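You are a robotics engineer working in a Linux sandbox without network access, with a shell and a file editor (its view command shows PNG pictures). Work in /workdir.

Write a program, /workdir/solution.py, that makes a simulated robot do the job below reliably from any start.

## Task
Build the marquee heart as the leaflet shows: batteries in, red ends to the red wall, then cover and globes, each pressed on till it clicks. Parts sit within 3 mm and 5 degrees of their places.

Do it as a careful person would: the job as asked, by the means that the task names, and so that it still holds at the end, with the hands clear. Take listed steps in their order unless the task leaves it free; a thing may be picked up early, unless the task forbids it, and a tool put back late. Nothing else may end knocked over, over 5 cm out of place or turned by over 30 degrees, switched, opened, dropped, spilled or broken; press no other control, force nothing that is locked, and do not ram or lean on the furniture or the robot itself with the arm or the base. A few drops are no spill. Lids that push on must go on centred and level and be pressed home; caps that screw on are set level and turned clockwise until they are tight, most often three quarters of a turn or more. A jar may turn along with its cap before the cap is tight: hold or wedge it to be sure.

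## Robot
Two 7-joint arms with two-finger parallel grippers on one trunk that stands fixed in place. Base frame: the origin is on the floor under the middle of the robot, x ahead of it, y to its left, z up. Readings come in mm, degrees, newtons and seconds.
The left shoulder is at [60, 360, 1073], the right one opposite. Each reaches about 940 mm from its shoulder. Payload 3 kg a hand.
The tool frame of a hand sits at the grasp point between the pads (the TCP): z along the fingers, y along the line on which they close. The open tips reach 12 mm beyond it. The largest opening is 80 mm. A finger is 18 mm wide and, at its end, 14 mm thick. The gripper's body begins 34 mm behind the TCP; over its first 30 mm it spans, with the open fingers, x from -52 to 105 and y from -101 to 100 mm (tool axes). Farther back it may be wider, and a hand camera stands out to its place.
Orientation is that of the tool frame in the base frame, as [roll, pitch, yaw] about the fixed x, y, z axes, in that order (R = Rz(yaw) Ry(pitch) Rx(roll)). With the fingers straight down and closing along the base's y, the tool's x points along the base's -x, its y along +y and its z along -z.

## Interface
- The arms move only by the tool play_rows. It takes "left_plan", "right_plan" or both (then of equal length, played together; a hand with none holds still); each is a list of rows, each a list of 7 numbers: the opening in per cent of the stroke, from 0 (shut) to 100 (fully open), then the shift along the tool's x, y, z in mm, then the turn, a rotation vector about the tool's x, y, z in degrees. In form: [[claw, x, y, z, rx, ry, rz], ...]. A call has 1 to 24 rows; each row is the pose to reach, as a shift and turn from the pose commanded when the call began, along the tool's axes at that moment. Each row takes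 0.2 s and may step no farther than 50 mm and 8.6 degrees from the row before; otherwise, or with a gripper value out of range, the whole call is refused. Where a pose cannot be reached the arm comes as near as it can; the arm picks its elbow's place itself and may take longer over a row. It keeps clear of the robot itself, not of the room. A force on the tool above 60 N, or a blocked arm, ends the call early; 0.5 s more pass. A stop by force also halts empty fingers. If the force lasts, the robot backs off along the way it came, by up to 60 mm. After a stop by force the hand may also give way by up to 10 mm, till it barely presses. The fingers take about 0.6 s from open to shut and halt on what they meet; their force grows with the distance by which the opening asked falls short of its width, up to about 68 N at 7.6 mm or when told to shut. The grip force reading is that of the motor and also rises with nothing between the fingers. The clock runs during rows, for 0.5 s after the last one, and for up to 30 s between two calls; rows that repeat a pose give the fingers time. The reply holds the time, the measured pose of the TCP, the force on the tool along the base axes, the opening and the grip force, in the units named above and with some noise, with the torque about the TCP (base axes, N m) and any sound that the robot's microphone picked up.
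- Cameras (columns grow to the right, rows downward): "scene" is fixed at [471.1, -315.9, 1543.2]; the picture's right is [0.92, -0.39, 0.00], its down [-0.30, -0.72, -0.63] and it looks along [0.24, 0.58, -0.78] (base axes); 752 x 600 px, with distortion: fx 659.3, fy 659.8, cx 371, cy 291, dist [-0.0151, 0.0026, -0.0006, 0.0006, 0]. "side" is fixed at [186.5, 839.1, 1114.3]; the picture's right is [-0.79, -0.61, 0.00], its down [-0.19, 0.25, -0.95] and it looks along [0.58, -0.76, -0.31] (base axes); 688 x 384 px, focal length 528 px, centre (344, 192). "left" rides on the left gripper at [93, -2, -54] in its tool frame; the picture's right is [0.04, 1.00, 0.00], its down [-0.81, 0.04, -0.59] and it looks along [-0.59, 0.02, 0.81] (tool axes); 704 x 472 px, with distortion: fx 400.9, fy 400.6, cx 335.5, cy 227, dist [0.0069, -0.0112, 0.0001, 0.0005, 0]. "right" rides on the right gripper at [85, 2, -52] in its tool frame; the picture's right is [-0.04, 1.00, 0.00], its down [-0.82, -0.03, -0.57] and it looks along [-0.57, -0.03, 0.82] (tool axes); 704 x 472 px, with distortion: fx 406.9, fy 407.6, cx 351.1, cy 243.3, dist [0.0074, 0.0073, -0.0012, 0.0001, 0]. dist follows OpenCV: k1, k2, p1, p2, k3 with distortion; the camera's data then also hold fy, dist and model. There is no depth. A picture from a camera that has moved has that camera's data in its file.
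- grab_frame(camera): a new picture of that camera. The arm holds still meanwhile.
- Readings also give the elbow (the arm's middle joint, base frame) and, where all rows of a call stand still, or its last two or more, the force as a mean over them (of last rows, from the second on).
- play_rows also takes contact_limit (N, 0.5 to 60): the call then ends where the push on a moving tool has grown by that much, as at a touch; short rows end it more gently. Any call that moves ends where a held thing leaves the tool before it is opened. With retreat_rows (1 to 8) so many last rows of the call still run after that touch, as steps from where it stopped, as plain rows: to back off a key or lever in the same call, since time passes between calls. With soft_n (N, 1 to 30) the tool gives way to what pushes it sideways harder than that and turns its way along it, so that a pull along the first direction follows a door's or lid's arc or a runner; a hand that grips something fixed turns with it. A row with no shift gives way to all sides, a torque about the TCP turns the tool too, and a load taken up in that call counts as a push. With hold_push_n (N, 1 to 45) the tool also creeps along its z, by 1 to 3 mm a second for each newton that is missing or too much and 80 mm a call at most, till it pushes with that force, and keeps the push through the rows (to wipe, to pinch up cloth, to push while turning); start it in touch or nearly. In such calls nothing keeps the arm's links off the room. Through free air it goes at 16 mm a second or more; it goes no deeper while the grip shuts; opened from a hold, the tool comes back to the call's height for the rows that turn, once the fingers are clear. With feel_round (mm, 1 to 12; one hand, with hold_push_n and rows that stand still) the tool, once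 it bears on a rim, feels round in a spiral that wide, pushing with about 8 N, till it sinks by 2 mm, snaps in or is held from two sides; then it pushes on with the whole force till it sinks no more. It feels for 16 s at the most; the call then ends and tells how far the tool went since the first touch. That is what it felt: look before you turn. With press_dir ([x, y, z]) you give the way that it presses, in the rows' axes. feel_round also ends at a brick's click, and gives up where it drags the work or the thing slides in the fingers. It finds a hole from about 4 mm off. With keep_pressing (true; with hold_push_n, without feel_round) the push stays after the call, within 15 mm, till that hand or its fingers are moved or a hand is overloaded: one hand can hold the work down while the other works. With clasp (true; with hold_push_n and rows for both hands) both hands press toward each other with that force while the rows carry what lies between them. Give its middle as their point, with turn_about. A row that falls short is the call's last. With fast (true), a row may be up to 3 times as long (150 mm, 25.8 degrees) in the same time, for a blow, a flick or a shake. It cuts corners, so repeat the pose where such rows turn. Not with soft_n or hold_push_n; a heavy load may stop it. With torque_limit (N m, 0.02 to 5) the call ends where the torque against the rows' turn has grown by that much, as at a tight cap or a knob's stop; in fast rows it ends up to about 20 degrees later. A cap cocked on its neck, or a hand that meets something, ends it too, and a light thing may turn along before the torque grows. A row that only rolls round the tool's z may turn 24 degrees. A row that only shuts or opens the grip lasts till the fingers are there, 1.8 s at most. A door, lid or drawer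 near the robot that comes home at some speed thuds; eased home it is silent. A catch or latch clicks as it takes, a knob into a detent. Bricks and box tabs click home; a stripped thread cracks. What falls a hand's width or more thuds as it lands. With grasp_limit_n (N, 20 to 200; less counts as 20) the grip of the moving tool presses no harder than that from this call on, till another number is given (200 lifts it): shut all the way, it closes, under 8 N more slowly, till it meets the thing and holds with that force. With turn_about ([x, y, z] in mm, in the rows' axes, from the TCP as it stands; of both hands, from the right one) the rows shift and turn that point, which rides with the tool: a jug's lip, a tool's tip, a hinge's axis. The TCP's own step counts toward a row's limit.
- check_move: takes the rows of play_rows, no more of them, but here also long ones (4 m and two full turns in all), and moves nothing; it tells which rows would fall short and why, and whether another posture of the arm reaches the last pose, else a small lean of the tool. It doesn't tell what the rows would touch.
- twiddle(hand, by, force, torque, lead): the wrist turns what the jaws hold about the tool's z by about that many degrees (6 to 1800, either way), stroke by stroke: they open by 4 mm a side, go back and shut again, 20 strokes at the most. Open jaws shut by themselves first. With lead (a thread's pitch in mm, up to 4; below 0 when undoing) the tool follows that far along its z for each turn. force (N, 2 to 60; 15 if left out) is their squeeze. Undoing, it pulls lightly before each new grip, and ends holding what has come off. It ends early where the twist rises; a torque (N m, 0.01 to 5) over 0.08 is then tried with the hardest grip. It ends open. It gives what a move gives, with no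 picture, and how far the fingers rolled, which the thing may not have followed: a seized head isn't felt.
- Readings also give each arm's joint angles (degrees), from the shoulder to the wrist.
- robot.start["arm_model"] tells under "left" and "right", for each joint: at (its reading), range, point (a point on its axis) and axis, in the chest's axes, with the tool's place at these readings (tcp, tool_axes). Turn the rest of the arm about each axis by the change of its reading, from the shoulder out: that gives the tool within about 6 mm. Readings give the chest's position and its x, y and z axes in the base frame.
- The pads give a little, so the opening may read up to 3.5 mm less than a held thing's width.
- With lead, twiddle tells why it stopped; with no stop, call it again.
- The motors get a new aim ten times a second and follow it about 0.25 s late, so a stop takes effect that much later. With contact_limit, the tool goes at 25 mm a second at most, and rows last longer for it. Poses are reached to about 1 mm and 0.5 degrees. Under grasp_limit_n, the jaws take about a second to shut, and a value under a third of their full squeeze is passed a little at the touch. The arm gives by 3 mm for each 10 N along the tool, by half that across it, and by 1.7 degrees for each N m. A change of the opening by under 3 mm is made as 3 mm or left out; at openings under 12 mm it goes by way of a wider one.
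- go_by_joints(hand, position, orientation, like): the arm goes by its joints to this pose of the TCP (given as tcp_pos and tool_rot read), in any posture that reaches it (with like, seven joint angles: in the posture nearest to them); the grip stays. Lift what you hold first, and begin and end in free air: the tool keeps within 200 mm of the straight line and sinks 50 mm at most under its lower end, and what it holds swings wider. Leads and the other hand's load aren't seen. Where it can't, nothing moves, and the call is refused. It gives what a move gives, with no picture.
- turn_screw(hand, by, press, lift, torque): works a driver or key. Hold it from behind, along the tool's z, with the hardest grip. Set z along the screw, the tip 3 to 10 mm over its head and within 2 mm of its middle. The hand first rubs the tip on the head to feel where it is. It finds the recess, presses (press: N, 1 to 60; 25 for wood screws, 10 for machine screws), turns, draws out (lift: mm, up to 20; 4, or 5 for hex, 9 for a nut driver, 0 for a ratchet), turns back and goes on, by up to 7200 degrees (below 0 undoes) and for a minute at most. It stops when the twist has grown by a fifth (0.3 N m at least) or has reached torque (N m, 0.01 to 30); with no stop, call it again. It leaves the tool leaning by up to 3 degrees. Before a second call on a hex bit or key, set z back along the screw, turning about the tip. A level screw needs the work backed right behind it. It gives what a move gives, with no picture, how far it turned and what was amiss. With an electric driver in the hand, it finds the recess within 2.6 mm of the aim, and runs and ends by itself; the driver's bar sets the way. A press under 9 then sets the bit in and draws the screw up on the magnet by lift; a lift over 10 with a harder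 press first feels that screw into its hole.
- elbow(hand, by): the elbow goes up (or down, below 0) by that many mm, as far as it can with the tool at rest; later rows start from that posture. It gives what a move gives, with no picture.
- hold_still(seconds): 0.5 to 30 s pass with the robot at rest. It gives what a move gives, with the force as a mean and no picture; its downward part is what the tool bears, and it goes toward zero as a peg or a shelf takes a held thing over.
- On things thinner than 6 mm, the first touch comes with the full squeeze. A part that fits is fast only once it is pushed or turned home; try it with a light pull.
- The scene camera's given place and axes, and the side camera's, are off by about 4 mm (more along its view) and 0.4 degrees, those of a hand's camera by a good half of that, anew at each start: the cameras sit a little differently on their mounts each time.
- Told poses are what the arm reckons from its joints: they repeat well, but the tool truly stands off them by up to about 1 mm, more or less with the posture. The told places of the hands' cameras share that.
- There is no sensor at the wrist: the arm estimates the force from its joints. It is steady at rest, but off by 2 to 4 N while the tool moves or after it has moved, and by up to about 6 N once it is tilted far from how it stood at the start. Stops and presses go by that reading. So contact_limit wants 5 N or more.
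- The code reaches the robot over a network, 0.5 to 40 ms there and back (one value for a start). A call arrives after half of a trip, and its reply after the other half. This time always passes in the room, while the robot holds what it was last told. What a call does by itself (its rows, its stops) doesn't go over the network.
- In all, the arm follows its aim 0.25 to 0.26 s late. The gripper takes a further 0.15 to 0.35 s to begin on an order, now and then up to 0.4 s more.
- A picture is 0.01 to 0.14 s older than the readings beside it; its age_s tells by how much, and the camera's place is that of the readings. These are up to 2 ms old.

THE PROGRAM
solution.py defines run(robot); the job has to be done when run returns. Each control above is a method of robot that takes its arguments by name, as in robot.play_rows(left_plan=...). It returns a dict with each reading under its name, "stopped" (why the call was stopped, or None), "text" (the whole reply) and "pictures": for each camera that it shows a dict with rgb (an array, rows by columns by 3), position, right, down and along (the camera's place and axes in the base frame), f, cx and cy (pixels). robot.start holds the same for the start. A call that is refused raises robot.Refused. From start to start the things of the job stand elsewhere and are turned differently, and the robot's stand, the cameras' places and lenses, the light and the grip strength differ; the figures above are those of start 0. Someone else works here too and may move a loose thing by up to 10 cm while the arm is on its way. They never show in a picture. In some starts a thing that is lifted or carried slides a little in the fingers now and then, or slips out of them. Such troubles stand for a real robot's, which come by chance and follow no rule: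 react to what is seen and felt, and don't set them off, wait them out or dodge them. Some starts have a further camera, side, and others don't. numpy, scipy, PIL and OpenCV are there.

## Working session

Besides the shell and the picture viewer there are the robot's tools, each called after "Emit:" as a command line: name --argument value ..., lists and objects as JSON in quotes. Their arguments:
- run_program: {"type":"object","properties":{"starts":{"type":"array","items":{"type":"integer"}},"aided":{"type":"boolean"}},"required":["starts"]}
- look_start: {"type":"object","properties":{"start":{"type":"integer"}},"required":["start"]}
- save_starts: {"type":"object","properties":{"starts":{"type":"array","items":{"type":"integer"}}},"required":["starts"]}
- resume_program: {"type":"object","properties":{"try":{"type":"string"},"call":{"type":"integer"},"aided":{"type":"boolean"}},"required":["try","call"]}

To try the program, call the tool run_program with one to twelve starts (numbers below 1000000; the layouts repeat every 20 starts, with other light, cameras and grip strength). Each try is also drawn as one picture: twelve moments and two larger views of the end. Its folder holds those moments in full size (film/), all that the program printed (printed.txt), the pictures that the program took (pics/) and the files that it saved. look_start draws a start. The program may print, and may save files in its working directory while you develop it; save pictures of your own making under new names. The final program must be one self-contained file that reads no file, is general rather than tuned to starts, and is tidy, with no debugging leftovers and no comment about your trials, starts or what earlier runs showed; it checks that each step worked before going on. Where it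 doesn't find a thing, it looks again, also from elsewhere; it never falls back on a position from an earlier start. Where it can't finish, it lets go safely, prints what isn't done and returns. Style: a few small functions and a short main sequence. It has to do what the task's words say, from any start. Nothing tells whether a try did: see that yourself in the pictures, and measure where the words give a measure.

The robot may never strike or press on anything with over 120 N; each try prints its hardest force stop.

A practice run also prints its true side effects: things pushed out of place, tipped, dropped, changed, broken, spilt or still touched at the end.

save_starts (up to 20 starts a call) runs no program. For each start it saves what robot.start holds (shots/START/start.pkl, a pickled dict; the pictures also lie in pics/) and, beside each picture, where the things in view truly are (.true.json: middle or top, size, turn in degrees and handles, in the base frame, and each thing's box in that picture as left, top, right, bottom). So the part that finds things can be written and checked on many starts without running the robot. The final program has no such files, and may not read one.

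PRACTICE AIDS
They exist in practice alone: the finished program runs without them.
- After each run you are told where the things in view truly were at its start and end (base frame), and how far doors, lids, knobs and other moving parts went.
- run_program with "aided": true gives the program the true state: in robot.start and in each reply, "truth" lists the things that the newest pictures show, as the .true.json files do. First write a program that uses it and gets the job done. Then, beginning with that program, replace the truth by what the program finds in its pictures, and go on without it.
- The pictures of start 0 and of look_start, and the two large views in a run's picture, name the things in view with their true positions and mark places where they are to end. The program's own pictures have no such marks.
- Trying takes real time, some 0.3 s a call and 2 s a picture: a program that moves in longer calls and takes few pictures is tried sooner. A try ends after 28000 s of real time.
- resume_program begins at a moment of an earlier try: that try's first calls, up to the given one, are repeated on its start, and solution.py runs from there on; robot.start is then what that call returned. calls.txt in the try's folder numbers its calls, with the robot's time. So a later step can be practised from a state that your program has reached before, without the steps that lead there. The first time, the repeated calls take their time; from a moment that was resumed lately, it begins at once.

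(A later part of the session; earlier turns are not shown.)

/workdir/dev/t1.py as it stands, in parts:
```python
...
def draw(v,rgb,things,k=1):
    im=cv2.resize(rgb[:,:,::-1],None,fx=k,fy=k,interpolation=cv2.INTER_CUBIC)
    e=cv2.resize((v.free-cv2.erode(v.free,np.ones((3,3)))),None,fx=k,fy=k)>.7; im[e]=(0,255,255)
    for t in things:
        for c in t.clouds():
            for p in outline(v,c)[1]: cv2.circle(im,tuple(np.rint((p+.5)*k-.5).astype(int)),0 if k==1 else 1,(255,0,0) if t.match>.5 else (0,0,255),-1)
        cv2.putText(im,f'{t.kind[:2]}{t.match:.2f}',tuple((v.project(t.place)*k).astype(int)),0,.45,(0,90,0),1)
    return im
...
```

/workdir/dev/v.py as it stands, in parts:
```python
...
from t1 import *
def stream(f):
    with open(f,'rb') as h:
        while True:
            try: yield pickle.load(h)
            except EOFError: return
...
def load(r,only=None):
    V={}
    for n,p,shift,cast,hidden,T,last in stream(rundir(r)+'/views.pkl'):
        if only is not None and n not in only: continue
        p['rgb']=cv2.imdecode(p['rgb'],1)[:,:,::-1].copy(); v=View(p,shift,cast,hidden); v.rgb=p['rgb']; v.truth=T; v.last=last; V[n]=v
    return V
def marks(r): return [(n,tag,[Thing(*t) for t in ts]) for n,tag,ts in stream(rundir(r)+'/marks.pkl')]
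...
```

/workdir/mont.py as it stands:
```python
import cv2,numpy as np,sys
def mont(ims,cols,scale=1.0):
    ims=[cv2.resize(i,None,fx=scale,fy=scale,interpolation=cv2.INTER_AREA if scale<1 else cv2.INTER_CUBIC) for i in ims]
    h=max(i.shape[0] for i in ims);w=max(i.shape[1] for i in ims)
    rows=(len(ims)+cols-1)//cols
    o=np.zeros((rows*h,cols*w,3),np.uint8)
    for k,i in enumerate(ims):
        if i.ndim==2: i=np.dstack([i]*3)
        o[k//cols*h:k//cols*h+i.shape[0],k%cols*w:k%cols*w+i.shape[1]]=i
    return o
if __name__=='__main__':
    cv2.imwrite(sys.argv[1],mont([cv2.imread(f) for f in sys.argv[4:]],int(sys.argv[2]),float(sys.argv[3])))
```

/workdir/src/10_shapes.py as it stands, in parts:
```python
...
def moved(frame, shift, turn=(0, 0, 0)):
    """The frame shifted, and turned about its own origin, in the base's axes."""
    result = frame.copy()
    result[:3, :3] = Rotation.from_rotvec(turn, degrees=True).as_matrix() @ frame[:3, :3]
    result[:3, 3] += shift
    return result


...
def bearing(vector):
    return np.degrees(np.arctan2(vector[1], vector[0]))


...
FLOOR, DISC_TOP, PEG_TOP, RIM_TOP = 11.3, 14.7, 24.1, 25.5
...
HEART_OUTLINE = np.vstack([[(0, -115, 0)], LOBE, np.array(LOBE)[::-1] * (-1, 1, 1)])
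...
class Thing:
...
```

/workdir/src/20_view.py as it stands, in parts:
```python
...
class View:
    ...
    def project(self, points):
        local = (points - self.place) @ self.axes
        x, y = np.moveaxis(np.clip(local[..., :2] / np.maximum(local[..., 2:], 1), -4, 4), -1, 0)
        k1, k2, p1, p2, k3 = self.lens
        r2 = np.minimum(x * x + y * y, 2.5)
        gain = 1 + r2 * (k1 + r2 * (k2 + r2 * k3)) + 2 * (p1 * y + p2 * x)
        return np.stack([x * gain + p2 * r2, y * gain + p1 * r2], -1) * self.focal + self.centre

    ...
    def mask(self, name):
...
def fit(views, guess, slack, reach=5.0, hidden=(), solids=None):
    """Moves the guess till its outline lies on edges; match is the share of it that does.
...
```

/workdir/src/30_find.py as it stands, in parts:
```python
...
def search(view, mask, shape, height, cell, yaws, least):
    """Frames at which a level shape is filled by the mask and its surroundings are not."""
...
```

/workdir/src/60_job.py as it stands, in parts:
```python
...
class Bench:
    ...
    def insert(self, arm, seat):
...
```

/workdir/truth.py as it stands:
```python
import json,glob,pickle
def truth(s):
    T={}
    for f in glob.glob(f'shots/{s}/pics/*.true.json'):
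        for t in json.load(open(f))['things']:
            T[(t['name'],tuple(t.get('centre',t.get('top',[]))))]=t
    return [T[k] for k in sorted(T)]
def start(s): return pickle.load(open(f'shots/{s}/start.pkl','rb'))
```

Emit:
run_program --starts '[0,1,2,3,5,6]' --aided true

```text
start 0: the program ran to its end; ended at 70 s after 43 calls; force stops 0; side effects: none; picture: runs/008_start0/film.png
truly, at the start (base frame, mm): battery middle [650.0, -70.0, 759.0], turned -105.0 degrees; battery middle [690.0, -81.0, 759.0], turned -105.0 degrees; battery cover middle [652.0, 427.0, 756.0], turned -7.0 degrees; white globe middle [776.0, 498.0, 770.0], turned 62.0 degrees; white globe middle [761.0, 437.0, 770.0], turned -82.0 degrees; white globe middle [781.0, -38.0, 770.0], turned 168.0 degrees; white globe middle [797.0, -98.0, 770.0], turned 31.0 degrees; gold globe middle [841.0, -22.0, 770.0], turned -36.0 degrees; gold globe middle [821.0, 423.0, 770.0], turned 6.0 degrees; gold globe middle [836.0, 483.0, 770.0], turned 127.0 degrees; gold globe middle [857.0, -82.0, 770.0], turned 23.0 degrees; globe holder middle [799.0, 460.0, 750.0], turned -104.0 degrees; sugar tin middle [671.0, 598.0, 753.0], turned -85.0 degrees; marquee heart middle [796.0, 166.0, 757.0], turned -79.0 degrees
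truly, at the end (base frame, mm): battery middle [650.0, -70.0, 759.0], turned -105.0 degrees; battery middle [690.0, -81.0, 759.0], turned -105.0 degrees; battery cover middle [652.0, 427.0, 756.0], turned -7.0 degrees; white globe middle [776.0, 498.0, 770.0], turned 62.0 degrees; white globe middle [761.0, 437.0, 770.0], turned -82.0 degrees; white globe middle [781.0, -38.0, 770.0], turned 168.0 degrees; white globe middle [797.0, -98.0, 770.0], turned 31.0 degrees; gold globe middle [841.0, -22.0, 770.0], turned -36.0 degrees; gold globe middle [821.0, 423.0, 770.0], turned 6.0 degrees; gold globe middle [836.0, 483.0, 770.0], turned 127.0 degrees; gold globe middle [857.0, -82.0, 770.0], turned 23.0 degrees; battery rest middle [670.0, -75.0, 752.0], turned -105.0 degrees; sugar tin middle [671.0, 598.0, 753.0], turned -85.0 degrees; globe holder middle [819.0, -60.0, 750.0], turned -75.0 degrees; pink mailer right inner wall middle [609.0, 699.0, 745.0], turned to 0.0 degrees (shut 90.0, open 0.0); pink mailer right wall top middle [606.0, 735.0, 745.0], turned to 0.0 degrees (shut 90.0, open 0.0)
truly, parts that move: pink mailer right inner wall turns from 90 (shut) to 0 (open) degrees: 0 at the start, 0 to 0 on the way, 0 at the end; pink mailer right wall top turns from 90 (shut) to 0 (open) degrees: 0 at the start, 0 to 0 on the way, 0 at the end; pink mailer right outer wall turns from 90 (shut) to 0 (open) degrees: -0 at the start, -0 to -0 on the way, -0 at the end; pink mailer right front ear turns from 90 (shut) to 0 (open) degrees: -0 at the start, -0 to -0 on the way, -0 at the end
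ile "solution.py", line 923, in run
    try: _run(_Spy(robot))
         ~~~~^^^^^^^^^^^^^
  File "solution.py", line 873, in run
    bench.survey()
    ~~~~~~~~~~~~^^
  File "solution.py", line 734, in survey
    raise Miss("the heart is not to be seen")
<run_path>.Miss: the heart is not to be seen

start 1: the program ran to its end; ended at 405 s after 360 calls; force stops 0; side effects: none; picture: runs/008_start1/film.png
truly, at the start (base frame, mm): battery middle [607.0, -99.0, 760.0], turned 81.0 degrees; battery middle [565.0, -93.0, 760.0], turned 81.0 degrees; battery cover middle [592.0, 401.0, 756.0], turned 18.0 degrees; white globe middle [790.0, -88.0, 770.0], turned -12.0 degrees; white globe middle [776.0, -29.0, 770.0], turned 22.0 degrees; white globe middle [776.0, 434.0, 770.0], turned -153.0 degrees; white globe middle [717.0, -43.0, 770.0], turned -107.0 degrees; gold globe middle [802.0, 379.0, 770.0], turned 56.0 degrees; gold globe middle [731.0, -102.0, 770.0], turned 121.0 degrees; gold globe middle [747.0, 353.0, 770.0], turned -30.0 degrees; gold globe middle [721.0, 408.0, 770.0], turned -95.0 degrees; battery rest middle [586.0, -96.0, 752.0], turned 81.0 degrees; globe holder middle [754.0, -65.0, 751.0], turned -76.0 degrees; marquee heart middle [727.0, 126.0, 758.0], turned -31.0 degrees; globe holder middle [762.0, 394.0, 751.0], turned -65.0 degrees
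truly, at the end (base frame, mm): battery middle [737.0, 144.0, 768.0], turned -31.0 degrees; battery middle [722.0, 120.0, 767.0], turned -31.0 degrees; battery cover middle [729.0, 132.0, 768.0], turned -30.0 degrees; white globe middle [686.0, 58.0, 780.0], turned 2.0 degrees; white globe middle [835.0, 104.0, 780.0], turned 40.0 degrees; white globe middle [653.0, 211.0, 780.0], turned -168.0 degrees; white globe middle [758.0, 181.0, 780.0], turned -48.0 degrees; gold globe middle [828.0, 173.0, 780.0], turned 41.0 degrees; gold globe middle [717.0, 238.0, 780.0], turned 134.0 degrees; gold globe middle [762.0, 76.0, 780.0], turned -60.0 degrees; gold globe middle [664.0, 133.0, 780.0], turned -109.0 degrees; sugar tin middle [626.0, 633.0, 754.0], turned -113.0 degrees; pink mailer right inner wall middle [520.0, 667.0, 746.0], turned to 0.0 degrees (shut 90.0, open 0.0); pink mailer right wall top middle [538.0, 699.0, 746.0], turned to 0.0 degrees (shut 90.0, open 0.0); pink mailer right back ear middle [641.0, 695.0, 746.0], turned to 0.0 degrees (shut 90.0, open 0.0); pink mailer right outer wall middle [556.0, 731.0, 746.0], turned to -0.0 degrees (shut 90.0, open 0.0)
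truly, parts that move: pink mailer right inner wall turns from 90 (shut) to 0 (open) degrees: 0 at the start, 0 to 0 on the way, 0 at the end; pink mailer right wall top turns from 90 (shut) to 0 (open) degrees: 0 at the start, 0 to 0 on the way, 0 at the end; pink mailer right back ear turns from 90 (shut) to 0 (open) degrees: 0 at the start, 0 to 0 on the way, 0 at the end; pink mailer right outer wall turns from 90 (shut) to 0 (open) degrees: -0 at the start, -0 to -0 on the way, -0 at the end; pink mailer right lid wing turns from 90 (shut) to 0 (open) degrees: 0 at the start, 0 to 0 on the way, 0 at the end; pink mailer tuck flap turns from 90 (shut) to 0 (open) degrees: -0 at the start, -0 to -0 on the way, -0 at the end

start 2: the program ran to its end; ended at 419 s after 370 calls; force stops 0; side effects: none; picture: runs/008_start2/film.png
truly, at the start (base frame, mm): battery middle [808.0, -447.0, 755.0], turned 134.0 degrees; battery middle [778.0, -476.0, 755.0], turned 134.0 degrees; battery cover middle [661.0, 55.0, 752.0], turned 174.0 degrees; white globe middle [793.0, 76.0, 766.0], turned -89.0 degrees; white globe middle [702.0, -412.0, 766.0], turned 117.0 degrees; white globe middle [839.0, 37.0, 766.0], turned 146.0 degrees; white globe middle [638.0, -468.0, 766.0], turned 64.0 degrees; gold globe middle [642.0, -408.0, 766.0], turned -120.0 degrees; gold globe middle [800.0, -9.0, 766.0], turned 109.0 degrees; gold globe middle [698.0, -472.0, 766.0], turned -48.0 degrees; gold globe middle [754.0, 30.0, 766.0], turned 30.0 degrees; globe holder middle [670.0, -440.0, 746.0], turned -94.0 degrees; pink mailer right front ear middle [715.0, 567.0, 742.0], turned to -0.0 degrees (shut 90.0, open 0.0); pink mailer right inner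 wall middle [702.0, 444.0, 742.0], turned to 0.0 degrees (shut 90.0, open 0.0)
truly, at the end (base frame, mm): battery middle [774.0, -220.0, 763.0], turned -93.0 degrees; battery middle [746.0, -218.0, 763.0], turned -93.0 degrees; battery cover middle [760.0, -219.0, 764.0], turned 87.0 degrees; white globe middle [816.0, -222.0, 776.0], turned -136.0 degrees; white globe middle [784.0, -326.0, 776.0], turned 114.0 degrees; white globe middle [674.0, -214.0, 776.0], turned 111.0 degrees; white globe middle [795.0, -115.0, 776.0], turned 76.0 degrees; gold globe middle [848.0, -159.0, 776.0], turned -107.0 degrees; gold globe middle [841.0, -288.0, 776.0], turned 106.0 degrees; gold globe middle [725.0, -274.0, 776.0], turned -36.0 degrees; gold globe middle [731.0, -161.0, 776.0], turned 11.0 degrees; globe holder middle [670.0, -440.0, 746.0], turned -94.0 degrees; pink mailer right inner wall middle [702.0, 444.0, 742.0], turned to 0.0 degrees (shut 90.0, open 0.0); pink mailer right wall top middle [731.0, 466.0, 742.0], turned to 0.0 degrees (shut 90.0, open 0.0); pink mailer right outer wall middle [761.0, 488.0, 742.0], turned to -0.0 degrees (shut 90.0, open 0.0)
truly, parts that move: pink mailer right front ear turns from 90 (shut) to 0 (open) degrees: -0 at the start, -0 to -0 on the way, -0 at the end; pink mailer right inner wall turns from 90 (shut) to 0 (open) degrees: 0 at the start, 0 to 0 on the way, 0 at the end; pink mailer right wall top turns from 90 (shut) to 0 (open) degrees: 0 at the start, 0 to 0 on the way, 0 at the end; pink mailer right outer wall turns from 90 (shut) to 0 (open) degrees: -0 at the start, -0 to -0 on the way, -0 at the end; pink mailer right back ear turns from 90 (shut) to 0 (open) degrees: 0 at the start, 0 to 0 on the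 way, 0 at the end; pink mailer right lid wing turns from 90 (shut) to 0 (open) degrees: 0 at the start, 0 to 0 on the way, 0 at the end

start 3: the program ran to its end; ended at 430 s after 381 calls; force stops 0; side effects: none; picture: runs/008_start3/film.png
truly, at the start (base frame, mm): battery middle [626.0, 328.0, 762.0], turned -103.0 degrees; battery middle [666.0, 318.0, 762.0], turned -103.0 degrees; battery cover middle [699.0, -162.0, 759.0], turned -68.0 degrees; white globe middle [834.0, -85.0, 773.0], turned 58.0 degrees; white globe middle [749.0, 377.0, 773.0], turned -158.0 degrees; white globe middle [861.0, -140.0, 773.0], turned 84.0 degrees; white globe middle [732.0, 436.0, 773.0], turned -3.0 degrees; gold globe middle [779.0, -112.0, 773.0], turned 57.0 degrees; gold globe middle [806.0, -166.0, 773.0], turned 145.0 degrees; gold globe middle [808.0, 394.0, 773.0], turned -153.0 degrees; gold globe middle [791.0, 453.0, 773.0], turned 43.0 degrees; battery rest middle [646.0, 323.0, 755.0], turned -103.0 degrees; marquee heart middle [713.0, 82.0, 761.0], turned -48.0 degrees; sugar tin middle [688.0, 536.0, 757.0], turned -143.0 degrees; globe holder middle [770.0, 415.0, 753.0], turned -75.0 degrees; globe holder middle [820.0, -126.0, 753.0], turned -64.0 degrees
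truly, at the end (base frame, mm): battery middle [707.0, 76.0, 770.0], turned -48.0 degrees; battery middle [729.0, 95.0, 770.0], turned -49.0 degrees; battery cover middle [718.0, 86.0, 771.0], turned -48.0 degrees; white globe middle [654.0, 28.0, 783.0], turned 70.0 degrees; white globe middle [760.0, 124.0, 783.0], turned -146.0 degrees; white globe middle [669.0, 185.0, 783.0], turned 110.0 degrees; white globe middle [811.0, 27.0, 783.0], turned -20.0 degrees; gold globe middle [655.0, 107.0, 783.0], turned 98.0 degrees; gold globe middle [732.0, 22.0, 783.0], turned 173.0 degrees; gold globe middle [825.0, 95.0, 783.0], turned -171.0 degrees; gold globe middle [738.0, 192.0, 783.0], turned 25.0 degrees; pink mailer right front ear middle [576.0, 655.0, 749.0], turned to -0.0 degrees (shut 90.0, open 0.0); sugar tin middle [688.0, 536.0, 757.0], turned -143.0 degrees; pink mailer right inner wall middle [690.0, 608.0, 749.0], turned to 0.0 degrees (shut 90.0, open 0.0); pink mailer right wall top middle [678.0, 642.0, 749.0], turned to 0.0 degrees (shut 90.0, open 0.0); pink mailer right outer wall middle [665.0, 677.0, 749.0], turned to -0.0 degrees (shut 90.0, open 0.0)
truly, parts that move: pink mailer right inner wall turns from 90 (shut) to 0 (open) degrees: 0 at the start, 0 to 0 on the way, 0 at the end; pink mailer right front ear turns from 90 (shut) to 0 (open) degrees: -0 at the start, -0 to -0 on the way, -0 at the end; pink mailer right wall top turns from 90 (shut) to 0 (open) degrees: 0 at the start, 0 to 0 on the way, 0 at the end; pink mailer right outer wall turns from 90 (shut) to 0 (open) degrees: -0 at the start, -0 to -0 on the way, -0 at the end

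start 5: the program ran to its end; ended at 532 s after 467 calls; force stops 0; side effects: none; picture: runs/008_start5/film.png
truly, at the start (base frame, mm): battery middle [620.0, 169.0, 751.0], turned -124.0 degrees; battery middle [653.0, 146.0, 751.0], turned -124.0 degrees; battery cover middle [774.0, -361.0, 748.0], turned -71.0 degrees; white globe middle [792.0, 229.0, 762.0], turned 173.0 degrees; white globe middle [660.0, -312.0, 762.0], turned -141.0 degrees; white globe middle [599.0, -313.0, 762.0], turned 72.0 degrees; white globe middle [800.0, 143.0, 762.0], turned -123.0 degrees; gold globe middle [598.0, -252.0, 762.0], turned 71.0 degrees; gold globe middle [839.0, 190.0, 762.0], turned 131.0 degrees; gold globe middle [659.0, -251.0, 762.0], turned -50.0 degrees; gold globe middle [754.0, 182.0, 762.0], turned -30.0 degrees; globe holder middle [629.0, -282.0, 742.0], turned -89.0 degrees; battery rest middle [636.0, 158.0, 744.0], turned -124.0 degrees; marquee heart middle [740.0, -62.0, 750.0], turned -153.0 degrees; sugar tin middle [778.0, 329.0, 746.0], turned -117.0 degrees; globe holder middle [796.0, 186.0, 742.0], turned -130.0 degrees
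truly, at the end (base frame, mm): battery middle [739.0, -60.0, 759.0], turned -155.0 degrees; battery middle [752.0, -86.0, 759.0], turned -154.0 degrees; battery cover middle [745.0, -73.0, 760.0], turned 25.0 degrees; white globe middle [663.0, -145.0, 772.0], turned 142.0 degrees; white globe middle [770.0, -124.0, 772.0], turned 175.0 degrees; white globe middle [853.0, -54.0, 772.0], turned 96.0 degrees; white globe middle [708.0, 4.0, 772.0], turned -142.0 degrees; gold globe middle [724.0, -177.0, 772.0], turned 82.0 degrees; gold globe middle [680.0, -69.0, 772.0], turned 115.0 degrees; gold globe middle [840.0, -122.0, 772.0], turned -47.0 degrees; gold globe middle [782.0, -19.0, 772.0], turned -3.0 degrees; pink mailer left front ear middle [707.0, 678.0, 738.0], turned to -0.0 degrees (shut 90.0, open 0.0); pink mailer front wall middle [767.0, 579.0, 738.0], turned to 0.0 degrees (shut 90.0, open 0.0)
truly, parts that move: pink mailer right front ear turns from 90 (shut) to 0 (open) degrees: -0 at the start, -0 to -0 on the way, -0 at the end; pink mailer front wall turns from 90 (shut) to 0 (open) degrees: 0 at the start, 0 to 0 on the way, 0 at the end; pink mailer left front ear turns from 90 (shut) to 0 (open) degrees: -0 at the start, -0 to -0 on the way, -0 at the end; pink mailer right inner wall turns from 90 (shut) to 0 (open) degrees: 0 at the start, 0 to 0 on the way, 0 at the end

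start 6: the program ran to its end; ended at 402 s after 348 calls; force stops 0; side effects: none; picture: runs/008_start6/film.png
truly, at the start (base frame, mm): battery middle [643.0, 212.0, 756.0], turned 87.0 degrees; battery middle [683.0, 210.0, 756.0], turned 87.0 degrees; battery cover middle [604.0, -250.0, 753.0], turned 110.0 degrees; white globe middle [713.0, -267.0, 767.0], turned 174.0 degrees; white globe middle [793.0, 197.0, 767.0], turned -111.0 degrees; white globe middle [849.0, 262.0, 767.0], turned 113.0 degrees; white globe middle [790.0, -230.0, 767.0], turned -121.0 degrees; gold globe middle [733.0, -210.0, 767.0], turned 142.0 degrees; gold globe middle [789.0, 257.0, 767.0], turned -91.0 degrees; gold globe middle [853.0, 202.0, 767.0], turned 156.0 degrees; gold globe middle [770.0, -287.0, 767.0], turned 6.0 degrees; globe holder middle [752.0, -249.0, 748.0], turned -109.0 degrees; battery rest middle [663.0, 211.0, 749.0], turned -93.0 degrees; globe holder middle [821.0, 229.0, 748.0], turned -85.0 degrees; marquee heart middle [761.0, 20.0, 755.0], turned -100.0 degrees; sugar tin middle [828.0, 452.0, 751.0], turned -48.0 degrees
truly, at the end (base frame, mm): battery middle [784.0, 15.0, 764.0], turned -99.0 degrees; battery middle [756.0, 20.0, 764.0], turned -100.0 degrees; battery cover middle [770.0, 18.0, 765.0], turned 81.0 degrees; white globe middle [782.0, -90.0, 777.0], turned -180.0 degrees; white globe middle [825.0, 9.0, 777.0], turned -134.0 degrees; white globe middle [815.0, 116.0, 777.0], turned 88.0 degrees; white globe middle [686.0, 31.0, 777.0], turned -85.0 degrees; gold globe middle [843.0, -59.0, 777.0], turned 164.0 degrees; gold globe middle [863.0, 67.0, 777.0], turned -99.0 degrees; gold globe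 middle [747.0, 78.0, 777.0], turned 132.0 degrees; gold globe middle [729.0, -33.0, 777.0], turned 41.0 degrees; pink mailer right inner wall middle [615.0, 644.0, 743.0], turned to 0.0 degrees (shut 90.0, open 0.0); pink mailer right wall top middle [645.0, 663.0, 743.0], turned to 0.0 degrees (shut 90.0, open 0.0); pink mailer right outer wall middle [676.0, 683.0, 743.0], turned to -0.0 degrees (shut 90.0, open 0.0); pink mailer right back ear middle [734.0, 613.0, 743.0], turned to 0.0 degrees (shut 90.0, open 0.0); pink mailer right front ear middle [636.0, 766.0, 743.0], turned to -0.0 degrees (shut 90.0, open 0.0)
truly, parts that move: pink mailer right lid wing turns from 90 (shut) to 0 (open) degrees: 0 at the start, 0 to 0 on the way, 0 at the end; pink mailer right back ear turns from 90 (shut) to 0 (open) degrees: 0 at the start, 0 to 0 on the way, 0 at the end; pink mailer right inner wall turns from 90 (shut) to 0 (open) degrees: 0 at the start, 0 to 0 on the way, 0 at the end; pink mailer right wall top turns from 90 (shut) to 0 (open) degrees: 0 at the start, 0 to 0 on the way, 0 at the end; pink mailer right outer wall turns from 90 (shut) to 0 (open) degrees: -0 at the start, -0 to -0 on the way, -0 at the end; pink mailer right front ear turns from 90 (shut) to 0 (open) degrees: -0 at the start, -0 to -0 on the way, -0 at the end; pink mailer tuck flap turns from 90 (shut) to 0 (open) degrees: -0 at the start, -0 to -0 on the way, -0 at the end
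```

```bash
cd /workdir; for d in runs/008*; do echo $d $(grep -c "after snap" $d/notes.txt); grep -E "MISS|!!|NOCLICK|Error" $d/notes.txt | cut -c1-260; done
```

```text
runs/008_start0 0
runs/008_start1 11
runs/008_start2 11
runs/008_start3 11
runs/008_start5 11
c152 t172 press 1.5/3 1.5/9 1.4/15 1.4/22 1.2/28 -4.0/27 NOCLICK eased 2.5 [-0.70 0.30]
c197 t220 press 2.4/6 2.3/13 2.3/20 2.2/26 2.1/33 -3.9/30 NOCLICK eased 3.8 [-0.30 0.00]
c268 t302 press 2.8/5 2.7/12 2.6/18 2.5/24 1.1/30 -6.4/28 NOCLICK eased 3.3 [-1.00 -0.20]
c313 t355 press 1.8/3 1.8/9 1.7/16 1.6/24 1.0/29 -3.9/30 NOCLICK eased 1.40 [-1.00 0.60]
c358 t406 press 2.7/7 2.6/13 2.5/19 2.4/27 -0.3/28 -6.6/30 NOCLICK eased 3.2 [-1.00 0.20]
c402 t452 press 1.7/4 1.6/10 1.6/17 1.5/23 1.2/30 -13.8/19 NOCLICK eased 0.00 [-2.9 -1.10]
c450 t509 press 1.9/4 1.8/12 1.7/19 1.7/26 1.0/33 -5.1/32 NOCLICK eased 1.40 [0.20 0.50]
runs/008_start6 11
```

```bash
cd /workdir && head -5 runs/008_start0/notes.txt | cut -c1-200; ls runs/008_start0/film runs/008_start0/pics | head -30 | tr '\n' ' '; python3 dev/v.py 0 3 .7 7 8 13; python3 -c "
import cv2,glob
from mont import mont
f=sorted(glob.glob('runs/008_start0/film/*'))
a=mont([cv2.imread(x) for x in (f[0],'shots/0/pics/000_scene.png','shots/20/pics/000_scene.png')],3,.65); cv2.imwrite('tmp/a.png',mont([a,cv2.imread('tmp/a.png')],1))
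from truth import truth
for s in (0,20): print([(t['centre'],t['yaw']) for t in truth(s) if t['name']=='marquee heart'])"
```

```text
c8 t10 shift left [-1.8 -0.36 4.1] [0.32 0.10 0.34] [0.97 1.00 1.05]
c14 t17 shift right [3.0 0.78 -2.4] [0.20 0.26 0.65] [1.00 1.00 1.04]
c43 t70 Traceback (most recent call last):
  File "solution.py", line 923, in run
    try: _run(_Spy(robot))
runs/008_start0/film: 00_0s.png 01_5s.png 02_12s.png 03_19s.png 04_27s.png 05_34s.png 06_41s.png 07_48s.png 08_56s.png 09_63s.png 10_70s.png 11_70s.png  runs/008_start0/pics: 000_left.json 000_left.png 000_right.json 000_right.png 000_scene.json 000_scene.png 000_side.json 000_side.png 005_left.json 005_left.png 007_left.json 007_left.png 009_left.json 009_left.png 012_right.json [([754.0, 145.0, 757.0], -27.0)]
[]Traceback (most recent call last):
  File "/workdir/dev/v.py", line 18, in <module>
    r=sys.argv[1]; ims=[]; M=marks(r)
                             ~~~~~^^^
  File "/workdir/dev/v.py", line 16, in marks
    def marks(r): return [(n,tag,[Thing(*t) for t in ts]) for n,tag,ts in stream(rundir(r)+'/marks.pkl')]
                                                                          ~~~~~~^^^^^^^^^^^^^^^^^^^^^^^^
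  File "/workdir/dev/v.py", line 5, in stream
    with open(f,'rb') as h:
         ~~~~^^^^^^^^
FileNotFoundError: [Errno 2] No such file or directory: '/workdir/runs/008_start0/marks.pkl'
```

View /workdir/tmp/a.png

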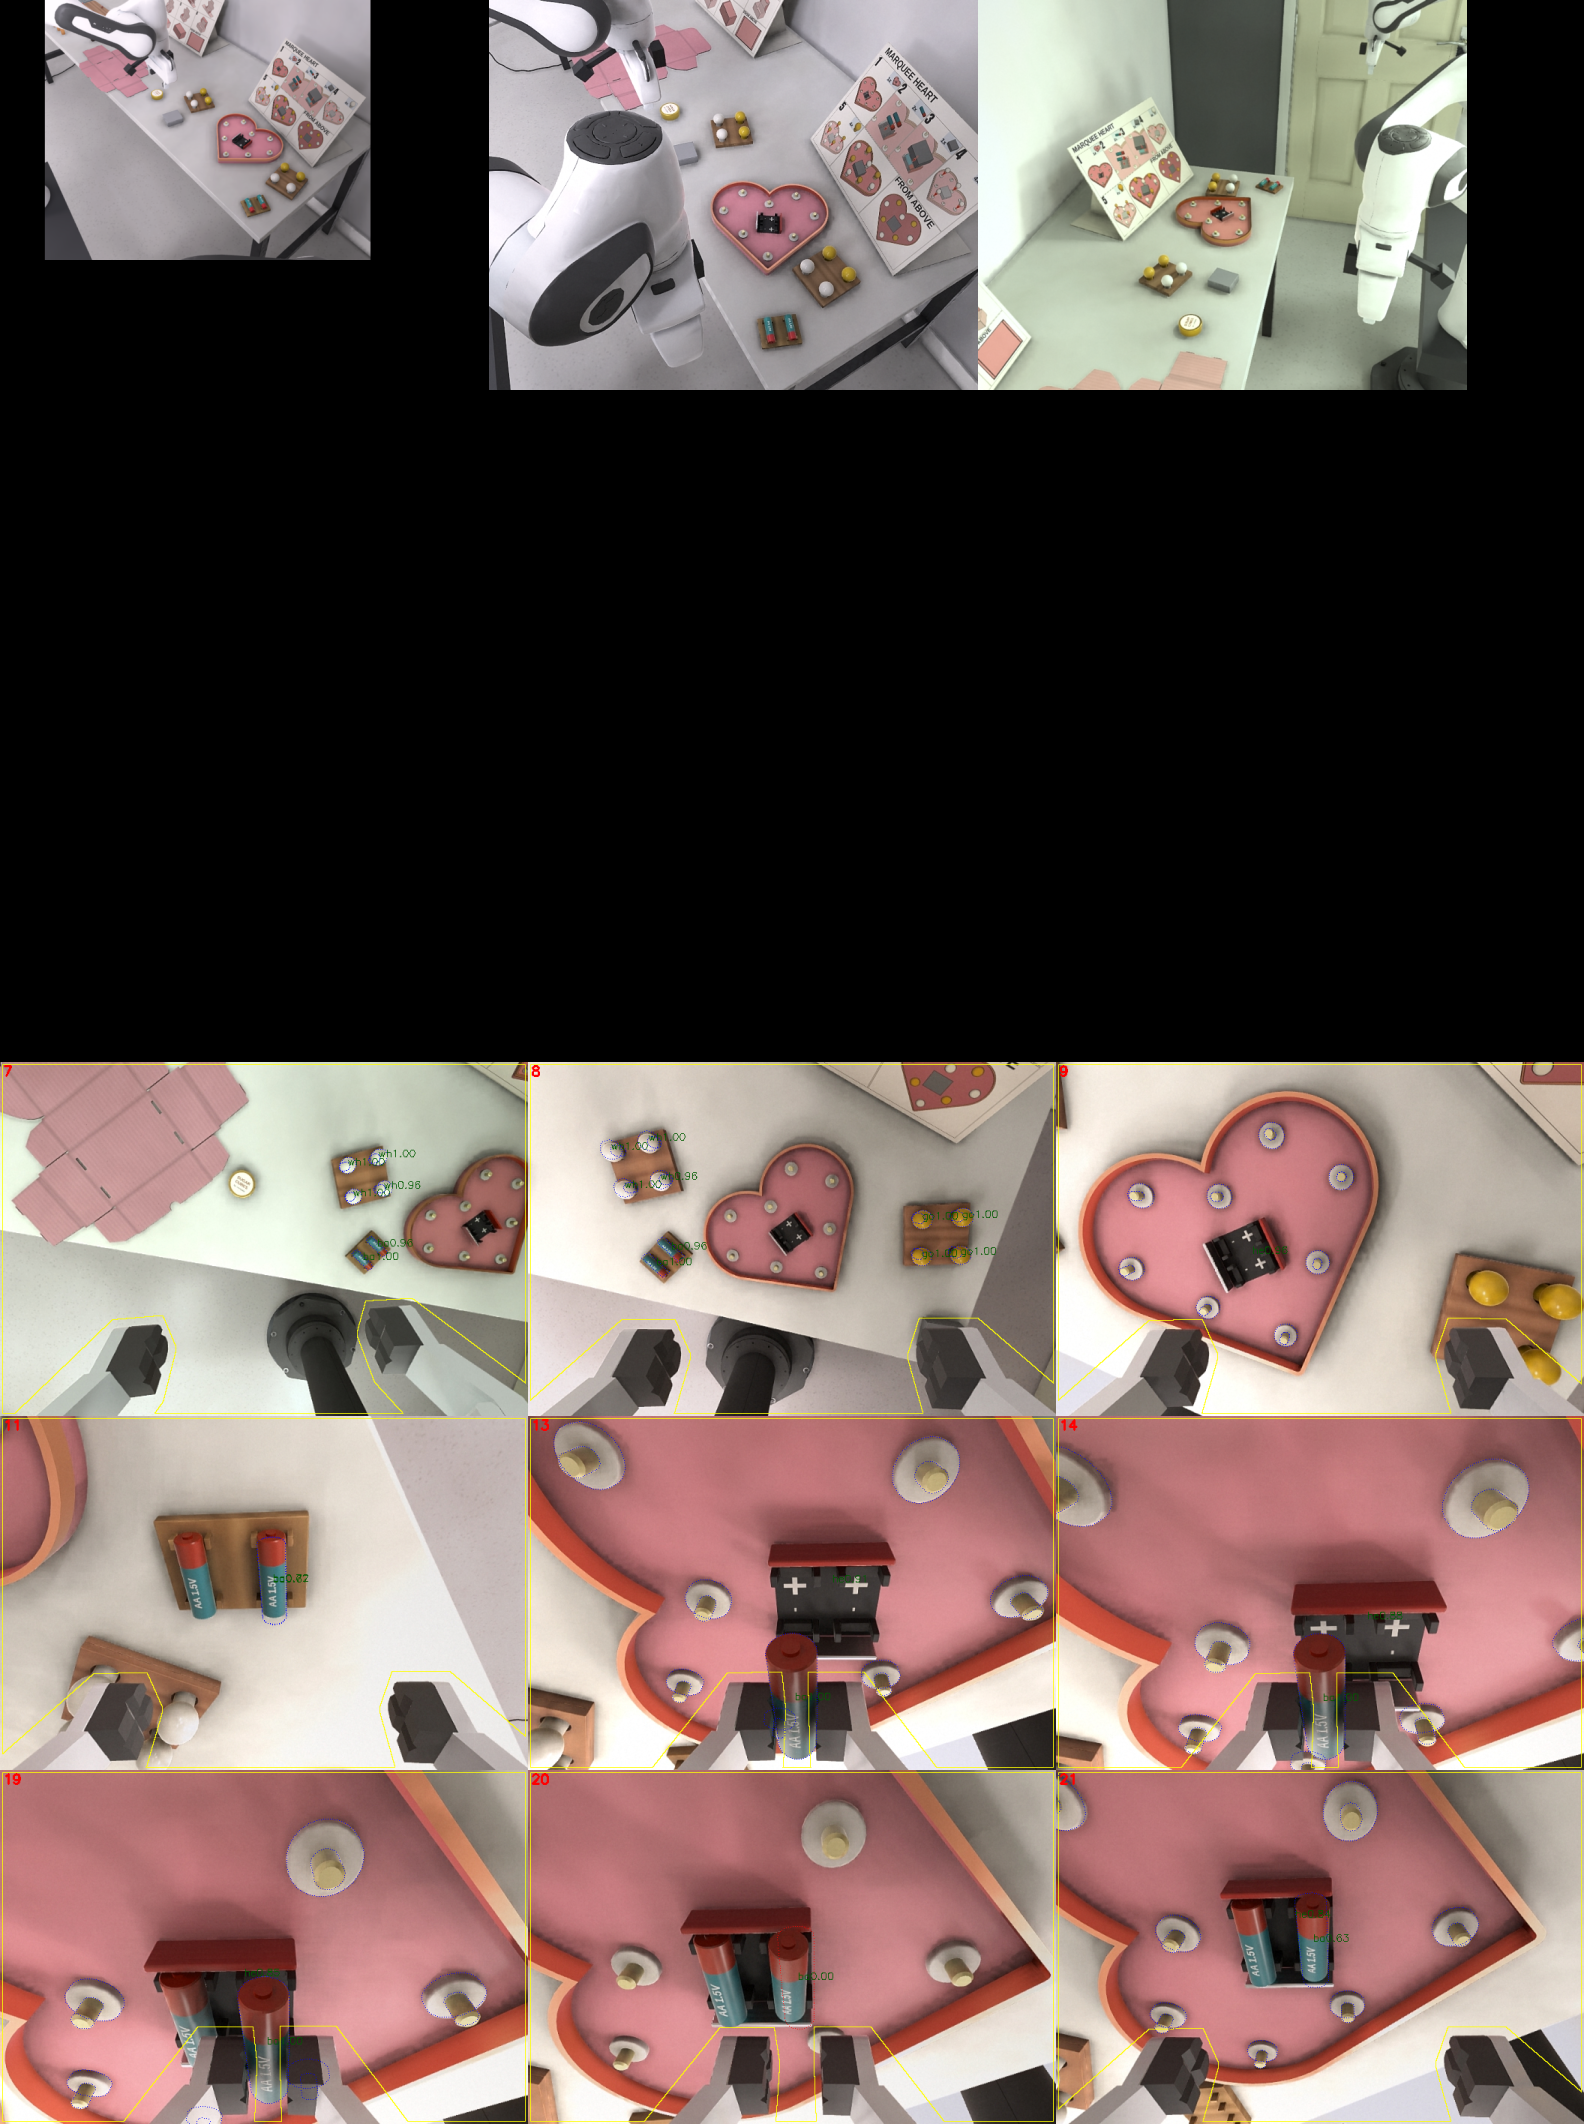

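```bash
cd /workdir && sed -i 's|^def stream(f):|def stream(f):\n    if not glob.glob(f): return|' dev/v.py && cat > dev/t6.py <<'E'
import sys; sys.path.insert(0,'dev')
from v import *
V=load(0); ims=[]
for n in (7,8,13):
    v=V[n]; fr=search(v,v.mask('pink'),HEART_OUTLINE,765,4,range(0,360,6),.2)
    print(n,[(f[:2,3],bearing(f[:,0])) for f in fr])
    hs=[fit([v],Thing('heart',moved(f,(0,0,-RIM_TOP)),1.0),(15,15,25,0,0,8,0),14) for f in fr[:2]]; print([h.match for h in hs])
    ims+=[draw(v,v.rgb,hs),(v.mask('pink')*255).astype(np.uint8)]
cv2.imwrite('tmp/a.png',mont(ims[::2]+ims[1::2],3,.6))
E
python3 dev/t6.py
```

```text
7 [(array([828.5, 171.1]), np.float64(53.99999999999999))]
[np.float64(0.2630208333333333)]
8 [(array([817.7, 154.3]), np.float64(162.0))]
[np.float64(0.2066420664206642)]
13 [(array([830. , 169.3]), np.float64(53.99999999999999))]
[np.float64(0.2706185567010309)]
```

View /workdir/tmp/a.png

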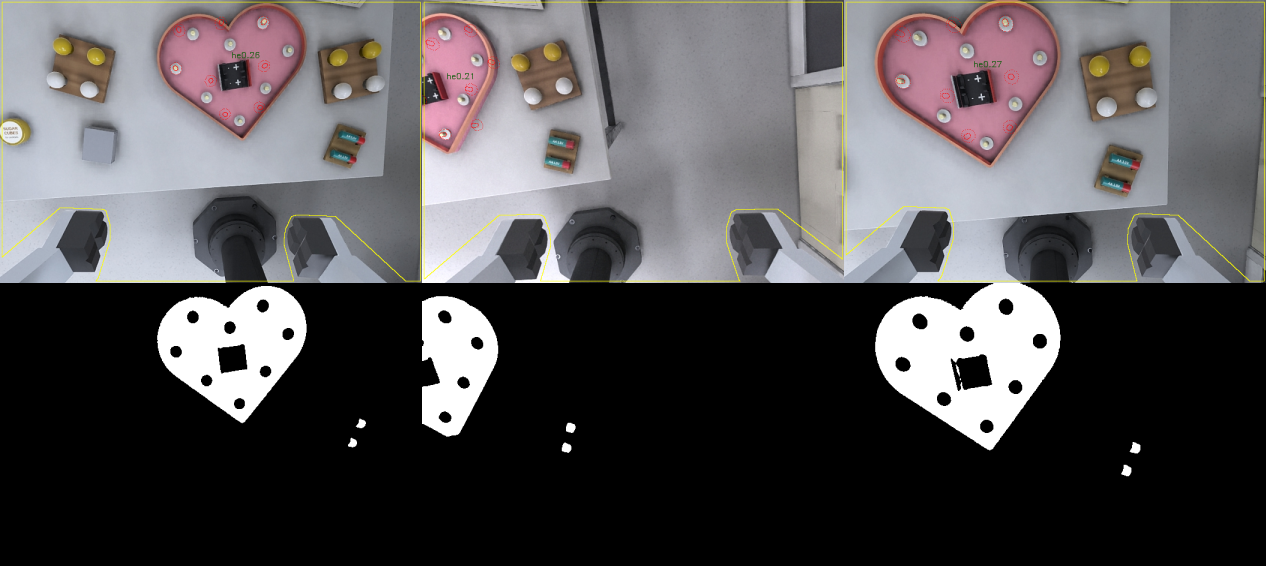

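```bash
cd /workdir && cat > dev/sum.py <<'E'
"""compact summary of runs: python3 dev/sum.py 008 [-v]"""
import sys,glob,re
for d in sorted(glob.glob(f'/workdir/runs/{sys.argv[1]}*'),key=lambda d:int(d.split('start')[1])):
    L=open(d+'/notes.txt').read().splitlines(); T='\n'.join(L)
    f=lambda pat:[float(x) for x in re.findall(pat,T)]
    mn=lambda pat:'%.2f'%min(f(pat),default=-1)
    print(d.split('/')[-1],'snaps',T.count('after snap'),L[-1],'| min match pick',mn(r' pick .* m(\S+)'),'held',mn(r' held .*? m([\d.]+)'),'heart',mn(r' heart heart.* m(\S+)'),'after',mn(r' after .* m(\S+)'),'s',re.findall(r'measured.* s(\S+)',T))
    seat=''; hi=[]
    for l in L:
        if ' == ' in l: seat=re.sub(r'(\w)\w*( globe)? ?',r'\1',l.split(' == ')[1].split(' left')[0].split(' right')[0]); 
        if re.search('MISS|!!|Error|SAY|\*\*',l): print('    ',seat,l[:230])
        if ' press ' in l:
            P=[(float(a),float(b)) for a,b in re.findall(r'(-?[\d.]+)/(-?\d+)',l)]
            j=max([b for a,b in P if a>5.5],default=-9)
            hi.append(f"{seat}:{P[0][0]:.0f}"+(f"J{j:.0f}" if j>-9 else '')+f">{P[-1][0]:.0f}/{P[-1][1]:.0f}"+('x' if 'NOCLICK' in l else ''))
    if '-v' in sys.argv: print('    ',*hi)
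E
python3 dev/sum.py 008 -v; grep -h " held " runs/008_start[1256]/notes.txt | awk '{k=$9; sub(/\[.*/,"",k); print k,$6,$7,$8}' | tr -d '[]' | awk '{printf "%s(%s %s) ", substr($1,1,1),$2,$4; if(NR%22==0) print ""}'; grep -h " held " runs/008_start[1256]/notes.txt | sed 's/.*free//' | awk '{printf "%s ", $1; if(NR%22==0) print ""}'; grep -h " pick " runs/008_start[12356]/notes.txt | awk '{printf "%s ", $(NF-2); if(NR%11==0) print ""}'; grep -h measured runs/008*/notes.txt
```

```text
008_start0 snaps 0 c43 t70 end cpu 3.4 | min match pick -1.00 held -1.00 heart -1.00 after -1.00 s []
    
008_start1 snaps 11 c360 t405 end cpu 16.3 | min match pick 0.74 held 0.76 heart 0.88 after 0.79 s ['1.037']
     b1:4>-0/15 b2:7J14>2/14 c:1>0/7 w1:2>-2/33 w2:3>-6/30 w3:3>0/37 w4:2>-2/30 g1:2>0/28 g2:2>0/34 g3:2>1/34 g4:8J-1>-3/36
008_start2 snaps 11 c370 t419 end cpu 17.0 | min match pick 0.86 held 0.89 heart 0.85 after 0.85 s ['1.027']
     b1:4>1/5 b2:4>1/7 c:1>-0/20 w1:1>-3/42 w2:2>1/35 w3:3>1/34 w4:3>2/38 g1:1>-1/36 g2:2>1/38 g3:2>0/36 g4:1>-0/44
008_start3 snaps 11 c381 t430 end cpu 18.9 | min match pick 0.82 held 0.60 heart 0.74 after 0.69 s ['1.039']
     b1:6J8>-1/25 b2:6J10>0/19 c:1>-0/24 w1:1>-0/29 w2:3>3/24 w3:1>0/24 w4:2>1/17 g1:2>0/30 g2:2>1/21 g3:2>1/22 g4:2>1/25
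008_start5 snaps 11 c467 t532 end cpu 18.1 | min match pick 0.74 held 0.80 heart 0.69 after 0.77 s ['1.027']
     b1:9J12>2/22 b2:7J11>2/30 c:1>-0/14 w1:2>-4/27x w1:2>1/35 w2:2>-4/30x w2:3>2/37 w3:8J-0>-7/23 w4:3>-6/28x w4:2>-1/32 g1:2>-4/30x g1:3>1/38 g2:3>-7/30x g2:3>2/34 g3:2>-14/19x g3:2>-2/43 g4:2>-5/32x g4:2>0/28
008_start6 snaps 11 c348 t402 end cpu 18.3 | min match pick 0.62 held 0.68 heart 0.76 after 0.68 s ['1.016']
     b1:2>-1/7 b2:3>1/8 c:0>-1/23 w1:1>0/10 w2:3>2/10 w3:2>2/5 w4:6J-1>-1/11 g1:0>0/2 g2:2>1/23 g3:0>-0/9 g4:2>1/11
0(8.1 0.14) -(7.7 -0.03) -(8.2 0.08) -(7.9 -0.20) -(8.9 0.02) 0(9.2 -0.00) 0(6.0 -0.35) 0(6.5 -0.12) 0(6.3 0.03) 0(6.4 -0.42) 2(7.8 0.20) -(6.5 -0.21) 1(6.9 -0.07) -(6.2 0.51) 2(7.7 -0.10) 0(7.8 -0.04) 0(4.9 0.03) 0(5.0 0.09) -(5.2 -0.13) -(5.1 0.09) 0(5.8 -0.10) 0(6.0 0.36) 
-(7.5 0.09) -(6.7 0.21) -(6.7 -0.03) -(5.6 0.33) -(9.0 -0.20) -(8.7 -0.35) 2(8.7 -0.34) 0(8.9 0.18) 0(6.6 0.10) -(6.4 -0.17) 0(5.7 0.09) 0(6.0 0.31) 1(5.9 0.27) -(5.0 -0.38) 1(6.8 0.19) 0(7.0 0.16) 1(5.9 0.32) -(5.7 -0.47) 0(5.8 -0.10) 0(5.8 -0.05) 0(6.0 0.23) 0(6.1 -0.16) 
-(7.3 -0.38) -(4.3 0.91) -(7.4 0.24) 0(7.7 -0.18) 0(9.1 -0.15) -(8.7 0.17) 0(6.0 0.15) 0(6.2 0.28) 0(5.9 0.37) 0(6.3 -0.43) 0(6.2 -0.10) -(5.8 0.22) 0(7.1 -0.01) -(6.8 0.00) 1(7.4 0.17) -(7.2 0.00) -(4.6 -0.30) -(4.0 0.51) 0(5.7 0.31) 1(6.9 -0.25) 0(5.8 -0.14) 0(6.1 0.29) 
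-(8.2 0.34) 0(8.6 0.12) 0(8.1 -0.07) 0(8.2 -0.07) 0(10.1 -0.30) 0(10.7 0.29) 1(6.3 0.10) 0(6.5 -0.09) 1(6.9 -0.27) -(5.5 0.11) 0(5.7 -0.10) 0(6.1 0.55) 1(6.6 0.17) 0(7.4 -0.40) 1(6.4 -0.09) -(6.4 0.12) 0(5.9 0.05) 0(6.5 0.06) 3(9.8 0.18) -(9.6 -0.11) 0(5.7 -0.13) -(5.5 -0.06) 
0.76 0.93 0.41 1.33 -3.4 -0.36 -0.10 -0.30 0.73 0.83 -0.36 -0.56 -0.06 -0.28 0.33 0.67 0.62 0.45 0.87 0.80 0.18 1.33 
0.58 0.55 0.64 0.65 -0.42 -0.29 -0.45 -0.98 -0.02 0.14 0.06 0.02 0.10 0.24 0.32 0.23 0.28 0.18 -0.01 -0.28 0.51 0.22 
1.6 -0.29 0.75 2.5 -0.85 0.43 0.17 -0.05 0.25 0.07 0.05 -0.05 -0.23 -0.31 -0.00 -0.24 -0.04 0.17 0.42 0.20 -0.17 0.02 
1.45 0.95 0.01 0.61 -0.96 -0.87 -0.58 -0.84 0.31 0.30 -0.23 -0.15 0.02 0.50 -0.36 -0.18 0.22 0.40 0.56 -0.45 0.64 -0.27 
14.0 13.9 10.7 30.3 33.1 32.4 31.2 33.0 31.2 29.2 30.9 
12.8 13.8 10.3 32.2 30.1 30.6 30.9 31.0 31.0 31.1 30.7 
12.4 13.3 10.1 31.5 30.3 31.4 32.0 30.5 30.6 31.2 29.9 
12.7 13.3 10.1 30.8 30.7 30.9 31.3 30.8 28.3 30.9 30.5 
12.2 13.1 9.6 31.4 30.3 32.5 30.0 29.8 31.0 34.5 28.5 
c20 t25 measured heart[727.2 126.3 744.7] y-30.6 m0.96 s1.037 err[0.20 0.30 -0.12] #8 #9
c23 t28 measured heart[754.3 -218.9 741.6] y-93.0 m0.96 s1.027 err[1.26 0.09 1.7] #9 #10
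c38 t46 measured heart[714.1 83.0 748.0] y-48.0 m0.96 s1.039 err[1.12 0.98 0.29] #14 #15
c21 t28 measured heart[740.6 -61.2 737.9] y-153.4 m0.98 s1.027 err[0.56 0.82 1.01] #8 #9
c20 t23 measured heart[761.4 19.8 743.9] y-99.4 m0.94 s1.016 err[0.37 -0.21 1.8] #8 #9/workdir/dev/sum.py:11: SyntaxWarning: invalid escape sequence '\*'
  if re.search('MISS|!!|Error|SAY|\*\*',l): print('    ',seat,l[:230])
```

```bash
cd /workdir && sed -i "s/re.search('MISS/re.search(r'MISS/" dev/sum.py; for s in 1 2 3 5 6; do grep -h " width " runs/008_start$s/notes.txt | awk '{printf "%.1f ", $4-$5}'; echo; done; grep -E " pick (gold|white).* 3[34]\.. #| held .* m0.[67]" runs/008_start[1356]/notes.txt | cut -c10-200; cat >> dev/v.py <<'E'
E
cat > dev/vv.py <<'E'
"""python3 dev/vv.py cols scale run/n[:zoom[n][:x:y]] ..."""
import sys; sys.path.insert(0,'/workdir/dev')
from v import *
ims=[]
for a in sys.argv[3:]:
    r,a=a.split('/'); n,*z=a.split(':'); v=load(r,[int(n)])[int(n)]; ts=[t for m,tag,x in marks(r) if m==int(n) for t in x]
    k=int(z[0].rstrip('n')) if z else 1
    im=draw(v,v.rgb,[] if z and z[0].endswith('n') else ts,k)
    if k>1:
        c=[t for t in ts if t.kind!='heart'] or ts
        x,y=(v.project(c[-1].place)*k).astype(int) if len(z)<2 else (int(z[1])*k,int(z[2])*k); h,w=440,500
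        x=int(np.clip(x-w//2,0,im.shape[1]-w)); y=int(np.clip(y-h//2,0,im.shape[0]-h)); im=im[y:y+h,x:x+w].copy()
    cv2.putText(im,r+'/'+n,(4,18),0,.6,(0,0,255),2); ims.append(im)
cv2.imwrite('/workdir/tmp/a.png',mont(ims,int(sys.argv[1]),float(sys.argv[2])))
E
```

```text
-1.3 -1.1 -0.7 -1.9 -1.9 -1.7 -1.9 -2.3 -1.9 -2.1 -1.9 
-1.1 -1.1 -0.5 -2.1 -2.1 -1.7 -2.1 -1.7 -2.1 -2.1 -2.1 
-1.4 -1.4 -0.3 -1.9 -2.2 -2.2 -1.9 -2.2 -2.2 -1.9 -1.9 
-1.1 -0.8 0.0 -1.4 -1.7 -1.7 -1.4 -2.0 -1.7 -1.7 -1.4 
-1.0 -1.3 -0.1 -2.1 -1.8 -2.1 -1.8 -1.8 -1.8 -2.5 -1.8 
start1/notes.txt:c100 t119 held [0.28 0.02 8.9] [0.32 0.02 -0.33] cover[730.1 133.7 812.4] y-30.4 m0.76 err[0.05 -0.25 -0.57] free -3.4 0.81 56.2 #22
start1/notes.txt:c102 t120 held [0.03 0.02 9.2] [-0.25 -0.00 0.27] cover[730.5 133.8 793.2] y-30.3 m0.78 err[-0.48 -0.23 -0.81] free -0.36 0.79 56.2 #23
start1/notes.txt:c148 t177 pick white[776.1 -29.5 777.8] y0.0 m0.95 err[0.11 -0.52 2.7] 33.1 #30 #31
start1/notes.txt:c242 t276 pick gold[749.0 353.4 778.9] y-0.0 m0.74 err[2.0 0.35 3.8] 33.0 #45 #46
start3/notes.txt:c123 t141 held [0.08 -0.00 8.0] [0.16 -0.00 -1.6] cover[714.3 88.0 817.6] y131.9 m0.60 err[0.30 -0.01 -0.36] free 1.9 0.95 65.0 #28
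start6/notes.txt:c106 t132 held [0.45 -0.30 10.1] [0.77 -0.30 0.14] cover[770.5 18.5 810.6] y80.0 m0.68 err[-0.55 1.5 -0.37] free -0.96 0.91 63.7 #23
start6/notes.txt:c110 t135 held [0.23 -0.00 10.7] [-0.22 0.29 0.62] cover[770.8 18.9 789.5] y81.1 m0.76 err[-0.24 1.9 -1.45] free -0.87 0.92 63.7 #24
start6/notes.txt:c294 t343 pick gold[789.2 256.2 776.3] y0.0 m0.62 err[0.22 -0.79 4.3] 34.5 #56 #57
```

```bash
cd /workdir && python3 dev/vv.py 3 .95 1/31:3 1/46:3 6/57:3 6/56:4 6/58:3 3/28:2:350:300
```

```text
(no output)
```

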